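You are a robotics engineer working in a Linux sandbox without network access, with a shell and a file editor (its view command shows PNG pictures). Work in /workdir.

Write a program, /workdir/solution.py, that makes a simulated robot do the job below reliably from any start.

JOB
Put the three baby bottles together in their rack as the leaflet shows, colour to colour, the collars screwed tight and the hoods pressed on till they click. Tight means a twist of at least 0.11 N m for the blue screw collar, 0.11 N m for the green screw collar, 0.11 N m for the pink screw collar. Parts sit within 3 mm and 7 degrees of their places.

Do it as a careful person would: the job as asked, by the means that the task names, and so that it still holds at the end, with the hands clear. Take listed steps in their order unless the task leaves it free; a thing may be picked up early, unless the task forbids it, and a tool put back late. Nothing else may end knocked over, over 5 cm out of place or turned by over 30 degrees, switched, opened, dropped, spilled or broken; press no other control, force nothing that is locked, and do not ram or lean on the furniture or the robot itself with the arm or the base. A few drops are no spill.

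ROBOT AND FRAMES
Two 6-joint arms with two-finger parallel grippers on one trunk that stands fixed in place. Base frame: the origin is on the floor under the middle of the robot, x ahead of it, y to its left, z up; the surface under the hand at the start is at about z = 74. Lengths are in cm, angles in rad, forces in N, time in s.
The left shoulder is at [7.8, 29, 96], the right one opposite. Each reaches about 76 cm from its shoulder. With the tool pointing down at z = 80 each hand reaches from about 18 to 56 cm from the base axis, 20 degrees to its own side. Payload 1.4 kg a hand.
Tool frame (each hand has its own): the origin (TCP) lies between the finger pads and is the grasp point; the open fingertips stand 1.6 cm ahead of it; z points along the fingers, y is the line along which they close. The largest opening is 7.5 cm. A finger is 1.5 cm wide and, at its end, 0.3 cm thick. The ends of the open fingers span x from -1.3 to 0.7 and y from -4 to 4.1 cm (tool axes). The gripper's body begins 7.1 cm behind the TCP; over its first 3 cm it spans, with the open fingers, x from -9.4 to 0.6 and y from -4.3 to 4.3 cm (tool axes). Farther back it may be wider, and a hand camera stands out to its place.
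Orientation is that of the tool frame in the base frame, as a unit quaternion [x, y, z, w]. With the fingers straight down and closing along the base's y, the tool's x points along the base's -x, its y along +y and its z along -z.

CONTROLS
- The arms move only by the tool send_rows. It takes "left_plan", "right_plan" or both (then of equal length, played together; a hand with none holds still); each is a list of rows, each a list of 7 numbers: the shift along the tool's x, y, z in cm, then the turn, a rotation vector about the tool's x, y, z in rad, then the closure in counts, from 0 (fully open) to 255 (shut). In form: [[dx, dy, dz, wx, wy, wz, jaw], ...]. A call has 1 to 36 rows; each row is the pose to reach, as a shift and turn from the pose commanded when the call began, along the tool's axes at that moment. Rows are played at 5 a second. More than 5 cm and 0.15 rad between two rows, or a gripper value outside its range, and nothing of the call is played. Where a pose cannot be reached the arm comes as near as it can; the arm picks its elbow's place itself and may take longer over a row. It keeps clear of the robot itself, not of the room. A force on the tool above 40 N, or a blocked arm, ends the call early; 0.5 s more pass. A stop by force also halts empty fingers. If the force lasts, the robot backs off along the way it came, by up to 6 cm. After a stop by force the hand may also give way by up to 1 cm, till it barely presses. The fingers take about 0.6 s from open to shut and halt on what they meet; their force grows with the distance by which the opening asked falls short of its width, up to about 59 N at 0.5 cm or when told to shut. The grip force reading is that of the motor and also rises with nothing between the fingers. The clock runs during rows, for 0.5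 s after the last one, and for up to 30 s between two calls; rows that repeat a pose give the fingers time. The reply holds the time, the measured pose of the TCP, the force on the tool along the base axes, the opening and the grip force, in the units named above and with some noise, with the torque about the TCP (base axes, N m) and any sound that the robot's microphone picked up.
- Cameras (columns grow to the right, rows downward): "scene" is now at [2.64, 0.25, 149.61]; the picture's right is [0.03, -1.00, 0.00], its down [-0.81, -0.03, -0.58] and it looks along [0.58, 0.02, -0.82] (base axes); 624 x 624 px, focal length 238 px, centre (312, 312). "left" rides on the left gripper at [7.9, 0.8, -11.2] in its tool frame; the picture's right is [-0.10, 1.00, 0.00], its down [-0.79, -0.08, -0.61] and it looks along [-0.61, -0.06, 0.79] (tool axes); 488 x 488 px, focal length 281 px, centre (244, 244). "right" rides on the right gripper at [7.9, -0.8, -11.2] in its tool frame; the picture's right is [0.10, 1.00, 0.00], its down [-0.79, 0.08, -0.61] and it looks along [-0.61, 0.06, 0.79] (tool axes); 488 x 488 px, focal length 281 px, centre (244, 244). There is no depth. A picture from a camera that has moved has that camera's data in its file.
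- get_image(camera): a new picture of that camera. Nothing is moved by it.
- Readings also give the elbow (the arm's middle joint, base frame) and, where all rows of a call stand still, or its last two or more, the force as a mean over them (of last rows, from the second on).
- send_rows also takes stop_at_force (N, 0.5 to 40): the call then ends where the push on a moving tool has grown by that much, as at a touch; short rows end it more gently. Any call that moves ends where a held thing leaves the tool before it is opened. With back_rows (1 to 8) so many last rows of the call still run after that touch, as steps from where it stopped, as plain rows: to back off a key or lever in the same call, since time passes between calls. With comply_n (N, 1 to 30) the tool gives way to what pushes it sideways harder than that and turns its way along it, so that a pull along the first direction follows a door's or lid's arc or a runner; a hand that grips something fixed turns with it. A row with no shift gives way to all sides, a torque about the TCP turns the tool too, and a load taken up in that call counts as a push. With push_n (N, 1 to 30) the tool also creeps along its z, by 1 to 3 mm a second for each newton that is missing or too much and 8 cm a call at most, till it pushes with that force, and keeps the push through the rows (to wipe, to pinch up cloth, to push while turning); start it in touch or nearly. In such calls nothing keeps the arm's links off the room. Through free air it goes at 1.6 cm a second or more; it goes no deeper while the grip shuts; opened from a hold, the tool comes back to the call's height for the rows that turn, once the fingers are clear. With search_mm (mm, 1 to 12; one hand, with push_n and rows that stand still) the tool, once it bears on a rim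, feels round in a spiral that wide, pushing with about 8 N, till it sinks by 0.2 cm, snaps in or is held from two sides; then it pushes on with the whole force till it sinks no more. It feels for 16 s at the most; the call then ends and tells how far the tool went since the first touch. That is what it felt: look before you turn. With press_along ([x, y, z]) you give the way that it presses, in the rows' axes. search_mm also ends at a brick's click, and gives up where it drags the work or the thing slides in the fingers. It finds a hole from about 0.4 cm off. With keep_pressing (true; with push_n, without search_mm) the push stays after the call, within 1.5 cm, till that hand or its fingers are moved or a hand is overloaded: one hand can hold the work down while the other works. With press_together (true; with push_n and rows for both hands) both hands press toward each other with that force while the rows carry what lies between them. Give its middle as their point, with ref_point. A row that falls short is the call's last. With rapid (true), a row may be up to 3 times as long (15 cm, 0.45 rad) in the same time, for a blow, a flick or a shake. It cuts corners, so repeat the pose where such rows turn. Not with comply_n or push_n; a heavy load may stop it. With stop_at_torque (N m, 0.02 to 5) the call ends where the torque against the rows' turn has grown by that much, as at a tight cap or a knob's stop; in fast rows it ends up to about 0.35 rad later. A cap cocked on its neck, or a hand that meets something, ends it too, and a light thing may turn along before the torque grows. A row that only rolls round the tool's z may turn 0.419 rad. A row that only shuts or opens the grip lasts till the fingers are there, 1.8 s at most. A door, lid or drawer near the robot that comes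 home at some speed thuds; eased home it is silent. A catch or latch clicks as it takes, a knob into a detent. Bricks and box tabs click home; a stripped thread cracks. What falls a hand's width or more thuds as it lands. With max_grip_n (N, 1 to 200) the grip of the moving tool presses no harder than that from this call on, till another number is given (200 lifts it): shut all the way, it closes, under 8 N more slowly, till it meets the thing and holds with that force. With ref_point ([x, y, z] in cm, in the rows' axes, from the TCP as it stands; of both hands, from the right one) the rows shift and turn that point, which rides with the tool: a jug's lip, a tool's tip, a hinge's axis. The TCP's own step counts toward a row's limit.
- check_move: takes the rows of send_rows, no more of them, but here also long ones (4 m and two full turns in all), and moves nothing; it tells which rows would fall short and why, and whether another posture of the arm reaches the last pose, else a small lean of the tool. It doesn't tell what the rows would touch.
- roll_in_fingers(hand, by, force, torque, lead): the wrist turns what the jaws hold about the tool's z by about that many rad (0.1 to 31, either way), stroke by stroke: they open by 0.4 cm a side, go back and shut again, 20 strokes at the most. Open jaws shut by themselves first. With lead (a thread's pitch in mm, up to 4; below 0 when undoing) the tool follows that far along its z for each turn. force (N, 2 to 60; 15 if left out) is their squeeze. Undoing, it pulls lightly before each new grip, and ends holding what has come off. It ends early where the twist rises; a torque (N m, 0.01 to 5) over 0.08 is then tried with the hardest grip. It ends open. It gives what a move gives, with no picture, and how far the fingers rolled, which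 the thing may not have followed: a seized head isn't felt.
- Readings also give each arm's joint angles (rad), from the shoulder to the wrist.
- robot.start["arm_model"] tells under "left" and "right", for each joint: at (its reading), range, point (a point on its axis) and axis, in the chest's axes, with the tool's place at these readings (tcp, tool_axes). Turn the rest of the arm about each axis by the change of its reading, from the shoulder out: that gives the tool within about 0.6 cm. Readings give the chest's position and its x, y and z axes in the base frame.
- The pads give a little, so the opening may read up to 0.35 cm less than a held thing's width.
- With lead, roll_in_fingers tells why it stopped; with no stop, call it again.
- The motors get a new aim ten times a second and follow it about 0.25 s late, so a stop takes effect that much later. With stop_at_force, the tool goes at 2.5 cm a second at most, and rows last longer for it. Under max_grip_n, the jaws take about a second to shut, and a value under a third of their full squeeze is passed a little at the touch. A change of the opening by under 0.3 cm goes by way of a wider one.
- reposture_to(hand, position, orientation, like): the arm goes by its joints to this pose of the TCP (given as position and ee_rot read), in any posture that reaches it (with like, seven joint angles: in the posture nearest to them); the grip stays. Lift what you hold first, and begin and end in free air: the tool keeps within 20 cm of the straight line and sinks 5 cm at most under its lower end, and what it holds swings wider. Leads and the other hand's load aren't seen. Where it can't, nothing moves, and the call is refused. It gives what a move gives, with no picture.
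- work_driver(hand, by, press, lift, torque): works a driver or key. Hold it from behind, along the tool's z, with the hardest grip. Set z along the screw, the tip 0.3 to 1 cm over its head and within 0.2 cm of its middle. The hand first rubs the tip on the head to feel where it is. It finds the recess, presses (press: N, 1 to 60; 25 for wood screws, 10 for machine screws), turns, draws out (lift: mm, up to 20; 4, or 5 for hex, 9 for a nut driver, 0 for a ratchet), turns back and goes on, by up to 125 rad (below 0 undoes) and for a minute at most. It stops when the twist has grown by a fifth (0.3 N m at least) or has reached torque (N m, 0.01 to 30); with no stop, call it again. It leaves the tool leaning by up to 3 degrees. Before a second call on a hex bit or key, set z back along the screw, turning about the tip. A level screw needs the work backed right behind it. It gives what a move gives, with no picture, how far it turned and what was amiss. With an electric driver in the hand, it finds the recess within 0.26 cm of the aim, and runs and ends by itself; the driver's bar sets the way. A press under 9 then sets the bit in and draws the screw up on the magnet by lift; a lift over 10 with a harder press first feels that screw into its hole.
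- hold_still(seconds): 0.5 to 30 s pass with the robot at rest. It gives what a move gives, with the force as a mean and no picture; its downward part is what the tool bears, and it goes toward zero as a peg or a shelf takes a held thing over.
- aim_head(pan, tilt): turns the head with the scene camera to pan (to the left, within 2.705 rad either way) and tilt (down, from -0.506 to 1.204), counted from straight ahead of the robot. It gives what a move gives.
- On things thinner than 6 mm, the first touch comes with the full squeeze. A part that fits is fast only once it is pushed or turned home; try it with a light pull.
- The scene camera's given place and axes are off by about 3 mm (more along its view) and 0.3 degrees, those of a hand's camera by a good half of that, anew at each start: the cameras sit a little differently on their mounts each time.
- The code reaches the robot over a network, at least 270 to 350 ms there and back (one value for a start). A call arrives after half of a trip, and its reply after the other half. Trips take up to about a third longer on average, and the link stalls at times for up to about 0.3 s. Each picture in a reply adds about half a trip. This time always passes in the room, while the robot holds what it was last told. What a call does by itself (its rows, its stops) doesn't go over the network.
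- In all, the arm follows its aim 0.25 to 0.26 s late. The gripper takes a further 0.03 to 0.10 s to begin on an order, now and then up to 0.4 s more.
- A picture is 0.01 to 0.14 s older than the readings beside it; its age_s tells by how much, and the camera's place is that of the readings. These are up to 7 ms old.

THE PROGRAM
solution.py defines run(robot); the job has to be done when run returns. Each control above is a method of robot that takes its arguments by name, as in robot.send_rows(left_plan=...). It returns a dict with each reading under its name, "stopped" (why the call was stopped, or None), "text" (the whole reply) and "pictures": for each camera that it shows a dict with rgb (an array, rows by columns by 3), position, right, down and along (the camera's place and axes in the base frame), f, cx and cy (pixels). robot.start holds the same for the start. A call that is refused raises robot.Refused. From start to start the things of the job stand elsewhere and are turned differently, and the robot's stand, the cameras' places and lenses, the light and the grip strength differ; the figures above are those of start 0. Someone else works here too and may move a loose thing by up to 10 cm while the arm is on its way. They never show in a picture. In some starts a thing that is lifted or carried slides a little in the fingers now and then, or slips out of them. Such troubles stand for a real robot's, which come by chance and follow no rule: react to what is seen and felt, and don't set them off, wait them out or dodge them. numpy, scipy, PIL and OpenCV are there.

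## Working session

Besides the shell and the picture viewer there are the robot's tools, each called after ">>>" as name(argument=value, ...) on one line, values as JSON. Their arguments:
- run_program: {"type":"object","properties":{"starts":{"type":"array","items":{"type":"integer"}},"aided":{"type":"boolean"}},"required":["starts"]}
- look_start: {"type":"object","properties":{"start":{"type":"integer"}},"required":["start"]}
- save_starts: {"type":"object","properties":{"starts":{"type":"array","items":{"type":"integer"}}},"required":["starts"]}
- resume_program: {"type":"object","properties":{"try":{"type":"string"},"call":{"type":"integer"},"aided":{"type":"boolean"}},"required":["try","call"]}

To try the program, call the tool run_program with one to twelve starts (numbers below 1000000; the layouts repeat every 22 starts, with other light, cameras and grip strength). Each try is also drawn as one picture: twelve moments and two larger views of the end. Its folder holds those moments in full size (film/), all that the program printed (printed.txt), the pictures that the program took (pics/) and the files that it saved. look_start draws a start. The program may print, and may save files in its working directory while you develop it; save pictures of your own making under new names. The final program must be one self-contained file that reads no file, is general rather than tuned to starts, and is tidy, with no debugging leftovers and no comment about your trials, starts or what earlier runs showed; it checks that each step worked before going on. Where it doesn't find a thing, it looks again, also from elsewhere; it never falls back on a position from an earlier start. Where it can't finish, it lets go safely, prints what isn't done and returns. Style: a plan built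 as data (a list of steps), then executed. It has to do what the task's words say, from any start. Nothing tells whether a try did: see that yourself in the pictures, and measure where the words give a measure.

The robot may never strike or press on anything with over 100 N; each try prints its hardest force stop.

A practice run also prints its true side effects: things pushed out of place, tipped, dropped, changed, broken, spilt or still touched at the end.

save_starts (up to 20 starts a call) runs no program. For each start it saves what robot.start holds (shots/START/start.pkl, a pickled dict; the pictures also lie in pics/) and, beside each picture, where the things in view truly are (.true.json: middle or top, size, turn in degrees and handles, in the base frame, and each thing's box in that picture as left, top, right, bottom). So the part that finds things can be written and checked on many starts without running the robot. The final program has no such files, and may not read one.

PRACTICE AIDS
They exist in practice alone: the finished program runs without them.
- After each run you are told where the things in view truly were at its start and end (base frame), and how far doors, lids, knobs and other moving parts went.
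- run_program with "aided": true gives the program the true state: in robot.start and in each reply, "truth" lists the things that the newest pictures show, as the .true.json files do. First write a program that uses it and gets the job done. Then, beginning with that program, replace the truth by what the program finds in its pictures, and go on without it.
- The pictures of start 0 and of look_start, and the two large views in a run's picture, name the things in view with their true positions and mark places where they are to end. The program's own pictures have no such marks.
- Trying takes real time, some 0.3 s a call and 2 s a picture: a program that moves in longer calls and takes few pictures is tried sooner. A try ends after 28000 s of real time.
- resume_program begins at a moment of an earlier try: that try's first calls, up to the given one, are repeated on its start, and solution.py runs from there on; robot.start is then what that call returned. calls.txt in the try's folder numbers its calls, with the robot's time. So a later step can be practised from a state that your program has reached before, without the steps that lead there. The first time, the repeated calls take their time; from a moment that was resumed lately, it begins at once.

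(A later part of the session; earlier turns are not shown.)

```bash
cd /workdir && ls && wc -l src/* && cat src/10_geometry.py src/20_shapes.py
```

```text
S.py
S_v1.py
__pycache__
ba.py
build.py
crop.py
data
dev.py
devhook.py
klib.py
mont.py
pics
replay.py
runs
shapes.json
shots
solution.py
src
src_v1
start0
tmp
truthall.py
vis.py
  167 src/10_geometry.py
  198 src/20_shapes.py
  191 src/30_view.py
  118 src/40_fit.py
  164 src/45_find.py
  199 src/50_arm.py
  209 src/60_world.py
  243 src/70_planner.py
  358 src/80_job.py
   47 src/90_run.py
 1894 total
from collections import Counter, namedtuple

import cv2
import numpy as np
from scipy.optimize import linear_sum_assignment
from scipy.spatial import cKDTree
from scipy.spatial.transform import Rotation

cv2.setNumThreads(1)

# ---------------------------------------------------------------------------
# Poses are 4 x 4 matrices (cm); every helper takes whole stacks of them.
# ---------------------------------------------------------------------------

TABLE = 74.0
UP = np.array([0.0, 0.0, 1.0])
rad = np.radians


class Trouble(Exception):
    """A step did not go as it should."""


def norm(v):
    return np.sqrt((np.asarray(v) ** 2).sum(-1))


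def unit(v):
    return v / (norm(v)[..., None] + 1e-12)


def rot(axis, angle):
    angle = np.asarray(angle, float)
    i, j = (axis + 1) % 3, (axis + 2) % 3
    T = np.zeros(angle.shape + (4, 4))
    T[..., axis, axis] = T[..., 3, 3] = 1
    T[..., i, i] = T[..., j, j] = np.cos(angle)
    T[..., j, i] = np.sin(angle)
    T[..., i, j] = -T[..., j, i]
    return T


def shift(x, y=None, z=None):
    p = np.asarray(x, float) if y is None else np.stack(np.broadcast_arrays(x, y, z), -1)
    T = np.zeros(p.shape[:-1] + (4, 4)) + np.eye(4)
    T[..., :3, 3] = p
    return T


def pos(T):
    return T[..., :3, 3]


def axes(T):
    return T[..., :3, :3]


def inv(T):
    out = T.copy()
    out[..., :3, :3] = np.swapaxes(axes(T), -1, -2)
    out[..., :3, 3] = -(axes(out) @ pos(T)[..., None])[..., 0]
    return out


def apply(T, points):
    return points @ np.swapaxes(axes(T), -1, -2) + pos(T)[..., None, :]


def turn_matrix(w):
    return Rotation.from_rotvec(np.reshape(w, (-1, 3))).as_matrix().reshape(np.shape(w) + (3,))


def turn_vector(R):
    return Rotation.from_matrix(R.reshape(-1, 3, 3)).as_rotvec().reshape(R.shape[:-1])


def displaced(T, d):
    """T shifted by d[:3] and turned about its own origin by d[3:], in its parent's axes."""
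    out = shift(pos(T) + d[..., :3])
    out[..., :3, :3] = turn_matrix(d[..., 3:]) @ axes(T)
    return out


def difference(A, B):
    """The displacement that takes A to B."""
    return np.concatenate([pos(B) - pos(A), turn_vector(axes(B) @ np.swapaxes(axes(A), -1, -2))], -1)


def along(point, axis):
    """A pose at point whose z lies along axis."""
    return shift(point) @ rot(2, np.arctan2(axis[..., 1], axis[..., 0])) @ rot(1, np.arccos(np.clip(axis[..., 2], -1, 1)))


def angle_between(a, b):
    return np.arccos(np.clip((unit(a) * unit(b)).sum(-1), -1, 1))


def grid(*ranges):
    return np.stack(np.meshgrid(*ranges, indexing="ij"), -1).reshape(-1, len(ranges)).astype(float)


def along_line(corners, step):
    """Points and tangents, about step apart, on a polyline."""
    corners = np.asarray(corners, float)
    points, tangents = [], []
    for a, b in zip(corners[:-1], corners[1:]):
        n = max(1, int(norm(b - a) / step + 0.5))
        points.append(a + (b - a) * ((np.arange(n) + 0.5) / n)[:, None])
        tangents.append(np.tile(unit(b - a), (n, 1)))
    return np.vstack(points), np.vstack(tangents)


# ---------------------------------------------------------------------------
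# Kinematics of one arm: swivel, three pitch joints, wrist yaw and wrist roll.
# ---------------------------------------------------------------------------

UPPER_ARM, FOREARM, FOREARM_BEND, WRIST_LINK = 26.4, np.hypot(6, 24.5), np.arctan2(6, 24.5), 7.4
WRIST_TO_TCP = np.array([4.4, 0.0, 16.63])
JOINT_LOW = np.array([-2.5, -1.53, 0.035, -1.536, -1.536, -2.059])
JOINT_HIGH = np.array([2.5, 2.05, 3.05, 1.536, 1.536, 2.059])


def skeleton(base, q):
    """Shoulder, elbow, end of the forearm and wrist."""
    pitch = np.cumsum(q[..., 1:4], -1) - [0, FOREARM_BEND, 0]
    links = np.array([UPPER_ARM, FOREARM, WRIST_LINK])
    zero = np.zeros(pitch.shape[:-1] + (1,))
    r = 2 + np.concatenate([zero, np.cumsum(links * np.sin(pitch), -1)], -1)
    z = np.concatenate([zero, np.cumsum(links * np.cos(pitch), -1)], -1)
    return base + np.stack([r * np.cos(q[..., :1]), r * np.sin(q[..., :1]), z], -1)


def forward(base, q):
    turn = rot(2, q[..., 0]) @ rot(1, q[..., 1:4].sum(-1)) @ rot(0, q[..., 4]) @ rot(2, q[..., 5])
    return shift(skeleton(base, q)[..., 3, :]) @ turn @ shift(WRIST_TO_TCP)


def slack(q):
    """How far (rad) the joints stay from a limit or a straight elbow."""
    return np.minimum(np.minimum(q - JOINT_LOW, JOINT_HIGH - q).min(-1), 0.4 * (q[..., 2] - FOREARM_BEND))


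def backward(base, T):
    """Joint angles for T and their slack, which is negative out of reach."""
    wrist = pos(T) - axes(T) @ WRIST_TO_TCP - base
    swivel = np.arctan2(wrist[..., 1], wrist[..., 0])
    M = rot(2, -swivel) @ T
    pitch = np.arctan2(M[..., 0, 2], M[..., 2, 2]) % (2 * np.pi)
    r = norm(wrist[..., :2]) - 2 - WRIST_LINK * np.sin(pitch)
    z = wrist[..., 2] - WRIST_LINK * np.cos(pitch)
    c = (r * r + z * z - UPPER_ARM ** 2 - FOREARM ** 2) / (2 * UPPER_ARM * FOREARM)
    bend = np.arccos(np.clip(c, -1, 1))
    shoulder = np.arctan2(r, z) - np.arctan2(FOREARM * np.sin(bend), UPPER_ARM + FOREARM * np.cos(bend))
    elbow = bend + FOREARM_BEND
    q = np.stack([swivel, shoulder, elbow, pitch - shoulder - elbow,
                  -np.arcsin(np.clip(M[..., 1, 2], -1, 1)), np.arctan2(M[..., 1, 0], M[..., 1, 1])], -1)
    return q, np.where(c < 1, slack(q), 1 - c)


def jacobian(base, q):
    """How the tool shifts and turns with each joint."""
    T, swivel = forward(base, q), rot(2, q[..., 0])
    pitched = swivel @ rot(1, q[..., 1:4].sum(-1))
    spins = np.stack([swivel[..., :3, 2]] + [swivel[..., :3, 1]] * 3 + [pitched[..., :3, 0], T[..., :3, 2]], -2)
    points = skeleton(base, q)[..., [0, 0, 1, 2, 3, 3], :]
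    points[..., 0, :] = base
    return np.swapaxes(np.concatenate([np.cross(spins, pos(T)[..., None, :] - points), spins], -1), -1, -2)
# ---------------------------------------------------------------------------
# Shapes: their visible edges, what they hide and how far a point is from them.
# Tangents run so that the shape lies on the same side of every outer edge.
# ---------------------------------------------------------------------------

CREASE, BODY, BAND = range(3)


class Lathe:
    """A body of revolution about z; its section runs out along the bottom, up and in again."""

    CELL, PAD = 0.05, 7.0

    def __init__(self, section, band=None, ball=None):
        self.section = np.array(section + section[:1], float)
        self.band, self.ball = band, ball
        self.radius, self.height = self.section.max(0)
        self.middle = np.array([0, 0, self.height / 2])
        self.reach = np.hypot(self.radius, self.height / 2)
        self.runs = np.diff(self.section, axis=0)
        self.normals = unit(self.runs[:, ::-1] * [1, -1])
        core = self.section[:-1] - 0.012 * (self.normals + np.roll(self.normals, 1, 0)) * (self.section[:-1, :1] > 0)
        self.core = np.vstack([core, core[:1]])
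        size = ((np.array([self.height + 2 * self.PAD, self.radius + self.PAD])) / self.CELL).astype(int)
        solid = cv2.fillPoly(np.zeros(size, "u1"), [np.round((self.section + [0, self.PAD]) / self.CELL).astype("i4")], 1)
        self.field = self.CELL * (cv2.distanceTransform(1 - solid, cv2.DIST_L2, 5) - cv2.distanceTransform(solid, cv2.DIST_L2, 5))
        self.girths = self.CELL * (solid * np.arange(size[1])).max(1)
        self.rims = self.circles(self.section[cv2.convexHull(self.section.astype("f4"), returnPoints=False)[:, 0]], 0.7)
        self.skin = self.circles(np.vstack([along_line(self.section, 1.1)[0], self.section]), 1.1)
        self.skin = self.skin[np.unique(np.round(self.skin / 1.1), axis=0, return_index=True)[1]]

    @staticmethod
    def circles(rings, step):
        turns = [np.linspace(0, 2 * np.pi, max(4, int(2 * np.pi * r / step)), endpoint=False) for r, _ in rings]
        return np.vstack([np.stack([r * np.cos(a), r * np.sin(a), z + 0 * a], 1) for (r, z), a in zip(rings, turns) if r > 0])

    def distance(self, points):
        r = np.hypot(points[..., 0], points[..., 1]) / self.CELL + 0.5
        z = (points[..., 2] + self.PAD) / self.CELL + 0.5
        rows, columns = self.field.shape
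        return self.field[np.clip(z, 0, rows - 1).astype(int), np.clip(r, 0, columns - 1).astype(int)]

    def breadth(self, points):
        """How far the body extends along y, to either side, at points of its xz plane."""
        girth = self.girths[np.clip((points[..., 2] + self.PAD) / self.CELL + 0.5, 0, len(self.girths) - 1).astype(int)]
        return np.sqrt(np.maximum(girth ** 2 - points[..., 0] ** 2, 0))

    def hides(self, points, eye):
        """Whether the body lies between each point and the eye."""
        D, far = unit(eye - points), norm(eye - points)[:, None]
        (r0, z0), (dr, dz) = self.core[:-1].T, np.diff(self.core, axis=0).T
        dz = np.where(abs(dz) < 1e-4, 1e-4, dz)
        e, f = r0 + dr / dz * (points[:, 2:] - z0), dr / dz * D[:, 2:]
        a = (D[:, :2] ** 2).sum(1)[:, None] - f * f + 1e-12
        b = (points[:, :2] * D[:, :2]).sum(1)[:, None] - e * f
        square = b * b - a * ((points[:, :2] ** 2).sum(1)[:, None] - e * e)
        t = (np.array([-1, 1])[:, None, None] * np.sqrt(np.maximum(square, 0)) - b) / a
        part = (points[:, 2:] + t * D[:, 2:] - z0) / dz
        return ((square > 0) & (part >= 0) & (part <= 1) & (t > 0.06) & (t < far)).any((0, 2))

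    def edges(self, eye, step):
        """Points, tangents and sorts of the outline, the creases and the band's borders as the eye sees them."""
        off, bearing = np.hypot(*eye[:2]) + 1e-9, np.arctan2(eye[1], eye[0])
        rows = []

        def circle(r, z, normals, sharp, outward, sort):
            count = max(6, int(2 * np.pi * r / step))
            a = (np.arange(count) + 0.5) * 2 * np.pi / count
            front, back = (n[0] * (off * np.cos(a) - r) + n[1] * (eye[2] - z) > 0 for n in normals)
            block = np.tile([r, z, 0, 0, 0, 1.0, *outward, 0], (count, 1))
            block[:, 2], block[:, 8] = a, np.where(front != back, BODY, sort)
            rows.append(block[(front != back) | (front & sharp)])

        for i, (start, run, n) in enumerate(zip(self.section, self.runs, self.normals)):
            cosine = (start[0] - n[1] * (eye[2] - start[1]) / n[0]) / off if abs(n[0]) > 1e-6 and start[0] + run[0] / 2 > 0 else 2
            if abs(cosine) < 1:
                points, tangents = along_line([start, start + run], step)
                banded = (self.band[0] < points[:, 1]) & (points[:, 1] < self.band[1]) if self.band else np.zeros(len(points))
                for sign in (1, -1):
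                    rows.append(np.c_[points, np.full(len(points), sign * np.arccos(cosine)), tangents,
                                      np.tile([0, *n], (len(points), 1)), BODY + banded])
            if start[0] > 0:
                circle(*start, (self.normals[i - 1], n), self.normals[i - 1] @ n < 0.64, unit(self.normals[i - 1] + n), CREASE)
        for z, way in zip(self.band or (), (-1, 1)):
            circle(self.radius + 0.01, z, [(1, 0), (1, 0)], True, (0, way), BAND)
        r, z, a, dr, dz, round_, nr, nz, sorts = np.vstack(rows).T
        c, s = np.cos(a + bearing), np.sin(a + bearing)
        points, tangents = np.stack([r * c, r * s, z], 1), np.stack([dr * c - round_ * s, dr * s + round_ * c, dz], 1)
        across = unit(np.cross(tangents, points - eye))
        way = np.where((across * np.stack([nr * c, nr * s, nz], 1)).sum(1) < 0, -1, 1)[:, None]
        sorts[(sorts == BODY) & self.hides(points + 0.2 * way * across + 0.3 * unit(eye - points), 2 * points - eye)] = CREASE
        shown = ~self.hides(points, eye)
        return points[shown], (tangents * way)[shown], sorts[shown].astype(int)


class Slab:
    """A box that stands on z = 0 with its middle over the origin."""

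    def __init__(self, *size):
        self.half = np.array(size, float) / 2
        self.height = size[2]
        self.middle, self.reach = self.half * UP, norm(self.half)

    def distance(self, points):
        out = abs(points - self.middle) - self.half
        return norm(np.maximum(out, 0)) + np.minimum(out.max(-1), 0)

    def edges(self, eye, step):
        corners = self.half[:2] * np.array([[1, 1], [1, -1], [-1, -1], [-1, 1], [1, 1]])
        lines = []
        for a, b in zip(corners[:-1], corners[1:]):
            z = 0 if (a + b) @ (eye[:2] - a) > 0 else self.height
            lines.append(along_line([[*a, z], [*b, z]], 2 * step))
        points, tangents = map(np.vstack, zip(*lines))
        return points, tangents, np.full(len(points), BODY)


# A ball is the height and radius of the plainest blob of a part.
SHAPES = {
    "bottle": Lathe([(0, 0), (2.53, 0), (2.55, 7.35), (2.1, 8.25), (2.1, 9.8), (1.8, 9.8), (1.8, 8.2), (2.3, 7.2), (2.3, 0.25), (0, 0.25)],
                    band=(2.6, 5.2), ball=(3.9, 2.5)),
    "tube": Lathe([(0, 0), (0.41, 0), (0.41, 5.33), (1.67, 6.77), (1.67, 7.78), (2.01, 7.78), (2.01, 7.97), (1.24, 7.97), (1.24, 8.92),
                   (0.96, 8.92), (0.96, 7.9), (0, 7.9)], ball=(7.3, 1.8)),
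    "insert": Lathe([(0, 0), (0.84, 0), (0.93, 0.85), (1.11, 0.85), (1.11, 1.7), (0, 1.7)], ball=(0.9, 1.15)),
    "teat": Lathe([(0, 0), (2.04, 0), (2.04, 0.28), (1.57, 0.28), (1.57, 2.2), (0.97, 2.86), (0.56, 3.42), (0.56, 4.3), (0.47, 4.6), (0, 4.72)],
                  ball=(1.2, 2.0)),
    "collar": Lathe([(2.2, 0), (2.52, 0), (2.53, 1.85), (2.14, 1.85), (2.14, 2.55), (1.58, 2.55), (1.58, 1.7), (2.2, 1.7)], ball=(1.2, 2.55)),
    "hood": Lathe([(0, 0), (2.46, 0), (2.48, 1.4), (2.41, 3.12), (2.16, 4.15), (1.56, 4.74), (0, 4.8)], ball=(2.2, 2.8)),
}
RING = Lathe([(2.65, 0.8), (3.08, 0.8), (3.08, 2.8), (2.82, 2.8), (2.65, 2.5)])
POST = Lathe([(0, 0.8), (1.0, 0.8), (1.0, 4.8), (0.55, 4.8), (0.55, 2.0), (0, 2.0)])
PLATE, BOARD, LEAFLET = Slab(9.5, 28, 0.8), Slab(30, 24.5, 0.8), Slab(30, 42, 0.5)

# Tints on the red-green and yellow-blue axes, counted from the grey of the table; (0, 0) stands for none.
TINTS = {"blue": (-0.58, -0.66), "green": (-0.68, 0.26), "pink": (0.76, 0.04), "insert": (0.63, 1.05), "teat": (0.22, 0.44),
         "tube": (-0.06, -0.1), "bottle": (-0.05, -0.1), "board": (0.33, 0.59), None: (0, 0)}
COLOURS = ("blue", "green", "pink")


class Piece:
    """A shape at an offset, with a tint for each sort of its edges."""

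    def __init__(self, shape, offset=(0, 0, 0), body=None, band=None, depth=1.0):
        self.shape, self.offset = shape, shift(offset)
        self.tints = depth * np.array([TINTS[None], TINTS[body], TINTS[band]])


class Thing:
    """A rigid thing; its pose is in the tool's frame while it is held."""

    def __init__(self, kind, pose, colour=None, pieces=None):
        self.kind, self.colour, self.local = kind, colour, pose
        self.pieces = pieces or [Piece(SHAPES[kind], body=kind if kind in TINTS else colour, band=colour, depth=0.45 if kind == "hood" else 1)]
        self.shape = self.pieces[0].shape
        self.holder = None
        self.seated = False

    def __str__(self):
        return f"{self.colour} {self.kind}" if self.colour else self.kind

    def pose(self):
        return self.holder.tool() @ self.local if self.holder else self.local

    def point(self, height):
        return pos(self.pose() @ shift(0, 0, height))

    def middle(self):
        return self.point(self.shape.height / 2)

    def nudge(self, d):
        self.local = displaced(self.local, d)

    def scatter(self, spread):
        """The covariance of the pose under shifts and turns of this spread, about the TCP if held, else about the middle."""
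        link = np.eye(6)
        link[:3, 3:] = np.cross(np.eye(3), pos(self.local) - (0 if self.holder else self.middle())).T
        return link @ np.diag(np.square(spread)) @ link.T

    def distance(self, points):
        return np.min([piece.shape.distance(apply(inv(self.pose() @ piece.offset), points)) for piece in self.pieces], 0)


# The gripper in its tool frame: the outline of a finger (y counts from its pad) and spheres (x, y, z, radius).
FINGER_OUTLINE = np.array([[0.53, 1.36, -2.3], [0.62, 0.57, -0.4], [0.51, 0.39, 1.6], [0.77, 0, 1.6], [-0.67, -0.05, 1.48], [-3.39, 0.32, -0.86]])
FINGER_HULL = np.vstack([FINGER_OUTLINE, [[0.7, 3.3, -5.6], [0.7, 0, -5.6], [-5.3, 0, -3.5], [-9.5, 0, -5.4], [-9.5, 3.0, -5.6]]])
FINGER_POINTS = np.vstack([[[0.7, 0, 1.6], [0.7, 0.38, 1.6], [0, 0.2, 1.6], [-0.8, 0, 1.6], [-0.8, 0.38, 1.6]]] + [along_line(line, step)[0] for line, step in (
    ([[0.7, 0, 1.6], [0.7, 0, -5.5]], 1.0), ([[0.7, 0.38, 1.6], [0.7, 0.6, -0.4], [0.7, 1.4, -2.3], [0.7, 3.0, -5.5]], 0.9),
    ([[-0.8, 0, 1.6], [-5.5, 0, -3.5], [-9.5, 0, -5.4]], 1.2), ([[-0.8, 0.38, 1.6], [-3.0, 0.7, -0.8], [-5.5, 1.7, -3.5], [-9.0, 2.8, -5.4]], 1.2),
    ([[-0.4, 0.5, 0.6], [-2.0, 1.6, -2.5], [-4.0, 3.0, -5.5]], 1.4))])
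HAND_SPHERES = np.vstack([
    np.c_[grid(np.linspace(-9, 0, 5), np.linspace(-3.6, 3.6, 5), [-6.4]), np.full(25, 1.1)],
    np.c_[grid([-8, -4.4, -0.8], [-2.8, 2.8], [-7.8]), np.full(6, 2.0)],
    [[-4.4, 0, z, 3.6] for z in (-10.5, -13.5, -16.5, -19)],
    [[x, 0, -12.2, 1.4] for x in (0, 2, 4, 6)]])


def finger_points(points, width):
    return np.vstack([(points + [0, width / 2, 0]) * [1, side, 1] for side in (1, -1)])
```

```bash
cd /workdir && cat src/30_view.py src/40_fit.py
```

```text
# ---------------------------------------------------------------------------
# Pictures, and one Gaussian estimate of all poses that they correct.
# ---------------------------------------------------------------------------

BLURS = (5, 2.5, 1.3, 0.7)


def likeness(distance, tint):
    return 1 / (1 + (distance / (0.06 + 0.3 * norm(tint))) ** 2)


class Estimate:
    """The joint covariance of everything that can be nudged."""

    def __init__(self):
        self.blocks, self.cov = {}, np.zeros((0, 0))

    def reset(self, item, cov, tied_to=None):
        """Forget what was known of item; tied_to is (other item, matrix) if its error follows another's."""
        cov = np.diag(np.square(cov)) if np.ndim(cov) == 1 else cov
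        if item not in self.blocks:
            self.blocks[item] = slice(len(self.cov), len(self.cov) + len(cov))
            self.cov = np.pad(self.cov, (0, len(cov)))
        block = self.blocks[item]
        self.cov[block] = self.cov[:, block] = 0
        if tied_to:
            other, link = self.blocks[tied_to[0]], tied_to[1]
            self.cov[block] = link @ self.cov[other]
            self.cov[:, block] = self.cov[:, other] @ link.T
        self.cov[block, block] += cov + 1e-10 * np.eye(len(cov))

    def loosen(self, item, cov, keep=1.0):
        block = self.blocks[item]
        self.cov[block] *= np.reshape(keep, (-1, 1))
        self.cov[:, block] *= keep
        self.cov[block, block] += np.diag(np.square(cov)) if np.ndim(cov) == 1 else cov

    def of(self, item):
        return self.cov[self.blocks[item], self.blocks[item]]

    def nudge(self, d):
        for item, block in self.blocks.items():
            item.nudge(d[block])


class Mount:
    """How a camera sits off its given place, in its own axes, and the tint that it gives to grey."""

    def __init__(self):
        self.offset, self.grey = np.eye(4), None

    def nudge(self, d):
        self.offset = displaced(self.offset, d)


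class View:
    """One picture. With an arm it is that hand's, and follows the estimate of the hand's pose."""

    def __init__(self, picture, mount, arm=None):
        self.mount, self.arm, self.held = mount, arm, arm and arm.held
        u, _, vt = np.linalg.svd(np.array([picture["right"], picture["down"], picture["along"]]).T)
        self.given = shift(picture["position"])
        self.given[:3, :3] = u @ vt
        if arm:
            self.q, self.width = arm.q.copy(), arm.width
            self.given = inv(forward(arm.base, arm.q)) @ self.given
        self.f, self.centre, self.size = picture["f"], np.array([picture["cx"], picture["cy"]]) - 0.5, len(picture["rgb"])
        r, g, b = np.moveaxis(np.log(cv2.GaussianBlur(picture["rgb"].astype("f4"), (0, 0), 0.6) + 12), -1, 0)
        self.tones = np.dstack([(r + g + b) / 3, 1.5 * (r - g), 1.2 * ((r + g) / 2 - b)])
        self.blurs = {}
        self.locate()
        self.cover = np.zeros((self.size, self.size), "u1")
        if arm:
            self.mask_gripper()
        self.balance()

    def balance(self):
        """Take the camera's colour cast, as seen on the table, out of the tones."""
        if self.mount.grey is None:
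            points = grid(np.arange(25, 75, 0.7), np.arange(-55, 55, 0.7), [TABLE])
            tints, grey = self.sample(self.tones, self.project(points[self.shows(points)]))[:, 1:], np.array([0.06, 0.13])
            for reach in (0.3, 0.15, 0.08, 0.05):
                grey = np.median(tints[norm(tints - grey) < max(reach, np.percentile(norm(tints - grey), 5))], 0)
            self.mount.grey = grey
        self.tones[..., 1:] -= self.mount.grey

    def locate(self):
        self.tool = self.arm.tool(self.q) if self.arm else np.eye(4)
        self.pose = self.tool @ self.given @ self.mount.offset
        self.eye = pos(self.pose)

    def mask_gripper(self):
        """Mark the fingers with 1 and the gripper's body with 2."""
        body = grid([-9.7, 0.7], [-4.6, 4.6], [-5.4, -9.5])
        for value, hull in [(1, half) for half in np.split(finger_points(FINGER_HULL, self.width), 2)] + [(2, body)]:
            hull = cv2.convexHull(np.round(self.project(apply(self.tool, hull))).astype("i4"))
            cv2.fillConvexPoly(self.cover, hull, value)
            cv2.polylines(self.cover, [hull], True, value, 9)
        self.cover[int(0.82 * self.size):, int(0.15 * self.size):int(0.85 * self.size)] = 2

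    def project(self, points, pose=None):
        local = apply(inv(self.pose if pose is None else pose), points)
        return self.centre + self.f * local[..., :2] / np.maximum(local[..., 2:], 0.5)

    def scale(self, points):
        """Pixels to the centimetre at these points."""
        return self.f / norm(points - self.eye)

    def blur_for(self, point, length):
        return BLURS[abs(np.log(np.array(BLURS) / (length * self.scale(point)))).argmin()]

    def sample(self, image, pixels):
        flat = pixels.reshape(-1, pixels.shape[-2], 2).astype("f4")
        return cv2.remap(image, flat, None, cv2.INTER_LINEAR, borderMode=cv2.BORDER_REPLICATE).reshape(pixels.shape[:-1] + image.shape[2:])

    def shows(self, points):
        """Whether points fall in the picture and clear of the gripper."""
        pixels = self.project(points)
        inside = ((pixels > 3) & (pixels < self.size - 4)).all(-1) & ((points - self.eye) @ self.pose[:3, 2] > 2)
        column, row = np.moveaxis(np.clip(pixels + 0.5, 0, self.size - 1).astype(int), -1, 0)
        cover = self.cover[row, column]
        if self.arm:
            between = abs((points - pos(self.tool)) @ self.tool[:3, 1]) < self.width / 2 + 0.3 * (self.held is not None)
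            cover = np.where((cover == 1) & between, 0, cover)
        return inside & (cover == 0)

    def normals(self, points, tangents):
        pixels = self.project(points)
        return pixels, unit(self.project(points + 0.01 * tangents) - pixels)[..., ::-1] * [1, -1]

    def find_edges(self, pixels, normals, tints, reach):
        """Distance along each normal to the likeliest edge in the picture, and that edge's strength."""
        steps = np.arange(-reach - 2.5, reach + 2.6, 0.5)
        line, side = pixels[:, None] + normals[:, None] * steps[:, None], normals[:, None, ::-1] * [-1, 1]
        tones = sum(self.sample(self.tones, line + k * side) for k in (-1, 0, 1)) / 3
        unlike = norm(tones[..., 1:] - tints[:, None])
        sense = np.tanh((unlike[:, 8:] - unlike[:, :-8]) / 0.06) * tints.any(1)[:, None]
        slope, steps = norm(tones[:, 4:-2] - tones[:, 2:-4]), steps[3:-3]
        peak = (slope[:, 1:-1] >= slope[:, :-2]) & (slope[:, 1:-1] > slope[:, 2:])
        score = peak * np.sqrt(np.minimum(slope[:, 1:-1], 0.2)) * np.exp(-0.5 * (steps[1:-1] / (0.8 * reach)) ** 2) * (1 + 0.5 * sense)
        best, each = score.argmax(1) + 1, np.arange(len(score))
        before, top, after = (slope[each, best + k] for k in (-1, 0, 1))
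        return steps[best] + 0.25 * np.clip((before - after) / (before - 2 * top + after - 1e-9), -1, 1), top * (score.max(1) > 0)

    def blurred(self, blur):
        """The direction of the edges round each pixel, as a doubled angle, and the tint there."""
        if blur not in self.blurs:
            dx, dy = (cv2.Sobel(self.tones, -1, k, 1 - k) / 8 for k in (1, 0))
            xx, xy, yy = (dx * dx).sum(2), (dx * dy).sum(2), (dy * dy).sum(2)
            field = np.dstack([xx - yy, 2 * xy]) / (xx + yy + 0.03 ** 2)[..., None]
            self.blurs[blur] = cv2.GaussianBlur(field, (0, 0), blur), cv2.GaussianBlur(self.tones[..., 1:], (0, 0), 0.5 * blur)
        return self.blurs[blur]

    def agreement(self, pixels, normals, tints, blur):
        """How well edges lie on the picture's edges, with their own tint on the inner side."""
        field, tint = self.blurred(blur)
        found = self.sample(field, pixels)
        nx, ny = normals[..., 0], normals[..., 1]
        aligned = (nx * nx - ny * ny) * found[..., 0] + 2 * nx * ny * found[..., 1]
        outside, inside = (norm(self.sample(tint, pixels + way * (0.5 + blur) * normals) - tints.astype("f4")) for way in (1, -1))
        tinted = np.tanh((outside - inside) / 0.06) * likeness(inside, tints)
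        return np.where(tints.any(-1), 0.6 * (aligned + tinted), aligned) * ((pixels > 0) & (pixels < self.size)).all(-1)

    def hidden(self, points, things):
        hidden = np.zeros(len(points), bool)
        for thing in things:
            for piece in thing.pieces:
                if isinstance(piece.shape, Lathe):
                    back = inv(thing.pose() @ piece.offset)
                    local, eye = apply(back, points), apply(back, self.eye[None])[0]
                    sight = unit(eye - local)
                    near = norm(piece.shape.middle - local) ** 2 - ((piece.shape.middle - local) * sight).sum(1) ** 2 < piece.shape.reach ** 2
                    if near.any():
                        hidden[near] |= piece.shape.hides(local[near], eye)
        return hidden

    def outline(self, thing, others=(), spacing=4.0):
        """Points and tangents, in the thing's own frame, and tints of the edges that this picture should show."""
        pose, found = thing.pose(), [np.zeros((0, 8))]
        for piece in thing.pieces:
            shape, eye = piece.shape, apply(inv(pose @ piece.offset), self.eye[None])[0]
            far = norm(eye - shape.middle)
            if far < shape.reach or angle_between((shape.middle - eye) @ axes(pose).T, self.pose[:3, 2]) < 0.9 + shape.reach / far:
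                points, tangents, sorts = shape.edges(eye, spacing * far / self.f)
                found.append(np.c_[points + pos(piece.offset), tangents, piece.tints[sorts]])
        found = np.vstack(found)
        found = found[self.shows(apply(pose, found[:, :3]))]
        found = found[~self.hidden(apply(pose, found[:, :3]), [other for other in others if other is not thing or len(thing.pieces) > 1])]
        cells = np.round(self.project(apply(pose, found[:, :3])) / (0.6 * spacing)) @ [1, 1000]
        found = found[np.sort(np.unique(cells, return_index=True)[1])]
        return found[:, :3], found[:, 3:6], found[:, 6:]
class Fit:
    """Brings the estimate into line with one picture."""

    def __init__(self, view, things, estimate):
        self.view, self.estimate = view, estimate
        self.things = [thing for thing in things if thing.holder in (None, view.arm)]
        self.total = np.zeros(len(estimate.cov))
        self.information = np.zeros_like(estimate.cov)
        self.support, self.count, self.outlines = Counter(), Counter(), {}
        self.random = np.random.default_rng(0)
        self.trace()

    def trace(self, things=None):
        for thing in things or self.things:
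            self.outlines[thing] = self.view.outline(thing, self.things)

    def edges(self, thing):
        points, tangents, tints = self.outlines[thing]
        pose = thing.pose()
        return apply(pose, points), tangents @ axes(pose).T, tints

    def nudge(self, d):
        self.total = self.total + d
        self.estimate.nudge(d)
        self.view.locate()

    def search(self, cov, pixels_at, normals, tints, blurs=(5, 2.5, 1.3)):
        """The displacement, drawn from cov, under which edges agree best with the picture."""
        values, vectors = np.linalg.eigh(cov)
        root = vectors * np.sqrt(np.maximum(values, 0))
        spread = norm(pixels_at(root.T) - pixels_at(np.zeros((1, 6)))).mean(1)
        best = np.zeros((1, 6))
        for k, blur in enumerate(blurs):
            if blur > 1.5 * spread.max() and k < len(blurs) - 1:
                continue
            first = len(best) == 1
            count = int(np.clip(25 * np.prod(1 + 1.5 * spread / blur), 100, 2500)) if first else 400
            noise = self.random.normal(size=(count, 6)) * (1.3 if first else np.minimum(0.7, 0.8 * blur / (spread + 1e-9)))
            trial = np.vstack([best, best[np.arange(count) % len(best)] + noise])
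            score = np.concatenate([self.view.agreement(pixels_at(part @ root.T), normals, tints, blur).mean(1)
                                    for part in np.array_split(trial, 1 + count // 400)])
            best = trial[np.argsort((trial ** 2).sum(1) * 0.004 / blur - score)[:8]]
        return root @ best[0]

    def take(self, item, link, d):
        """Nudge everything as is likeliest if link @ item's error is d."""
        block = self.estimate.blocks[item]
        cross = self.estimate.cov[:, block] @ link.T
        self.nudge(cross @ np.linalg.solve(link @ cross[block], d))

    def find_hand(self, leave_out=()):
        view = self.view
        found = [self.edges(thing) for thing in self.things if not thing.holder and thing not in leave_out]
        points, tangents, tints = (column[::1 + len(column) // 350] for column in map(np.vstack, zip(*found)))
        if len(points) > 20:
            link, camera = view.arm.error_map(view.q), view.given @ view.mount.offset
            d = self.search(link @ self.estimate.of(view.arm) @ link.T, lambda d: view.project(points, displaced(view.tool, d) @ camera),
                            view.normals(points, tangents)[1], tints)
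            self.take(view.arm, link, d)
            self.trace()

    def find_thing(self, thing):
        points, _, tints = self.outlines[thing]
        if len(points) > 8:
            parent = self.view.tool if thing.holder else np.eye(4)
            d = self.search(self.estimate.of(thing), lambda d: self.view.project(apply(parent @ displaced(thing.local, d), points)),
                            self.view.normals(*self.edges(thing)[:2])[1], tints)
            self.take(thing, np.eye(6), d)
            self.trace([thing])

    def measure(self, thing, points, tangents, tints, reach):
        """Normal equations from the edges of one thing (None: the fingers)."""
        view, blocks = self.view, self.estimate.blocks
        pixels, normals = view.normals(points, tangents)
        miss, strength = view.find_edges(pixels, normals, tints, reach)
        pull = np.c_[normals * view.f, -(normals * (pixels - view.centre)).sum(1)] @ axes(view.pose).T
        pull /= ((points - view.eye) @ view.pose[:3, 2])[:, None]

        def about(origin, frame=np.eye(4)):
            return np.c_[pull @ axes(frame), np.cross(points - origin, pull) @ axes(frame)]

        columns = {view.mount: -about(view.eye, view.tool @ view.given)}
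        if thing:
            columns[thing] = about(pos(thing.pose()), view.tool if thing.holder else np.eye(4))
            if view.arm and not thing.holder:
                columns[view.arm] = -about(pos(view.tool)) @ view.arm.error_map(view.q)
        self.support[thing], self.count[thing] = ((abs(miss) < 1.2) & (strength > 0.025)).mean(), len(miss)
        weight = (strength > 0.02) / (1 + (miss / (0.3 * reach)) ** 2) ** 2 * min(1, 40 / len(miss)) / 0.6 ** 2
        J = np.hstack(list(columns.values()))
        return np.r_[tuple(blocks[item] for item in columns)], J.T @ (J * weight[:, None]), J.T @ (weight * miss)

    def refine(self, reaches, leave_out=(), least=0.0):
        view, cov = self.view, self.estimate.cov
        for reach in reaches:
            found = [(thing, *self.edges(thing)) for thing in self.things if thing not in leave_out]
            if view.arm and not view.arm.held and view.width > 2.2:
                points, tangents = along_line(FINGER_OUTLINE, 0.2)
                found.append((None, apply(view.tool, finger_points(points, view.width)), finger_points(tangents, 0) @ axes(view.tool).T,
                              np.zeros((2 * len(points), 2))))
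            self.information, slope = np.zeros_like(cov), np.zeros(len(cov))
            for thing, points, tangents, tints in found:
                if len(points) >= 6:
                    index, information, pull = self.measure(thing, points, tangents, tints, reach)
                    if self.support[thing] >= least:
                        self.information[np.ix_(index, index)] += information
                        slope[index] += pull
            total = cov @ np.linalg.solve(np.eye(len(cov)) + self.information @ cov, slope + self.information @ self.total)
            self.nudge(total - self.total)

    def quality(self):
        """The share of the expected edges that were found."""
        seen = [thing for thing in self.things if not thing.holder]
        return (10 + sum(self.support[thing] * self.count[thing] for thing in seen)) / (10 + sum(self.count[thing] for thing in seen))

    def commit(self):
        cov = self.estimate.cov
        cov = cov @ np.linalg.inv(np.eye(len(cov)) + self.information @ cov)
        self.estimate.cov = (cov + cov.T) / 2
```

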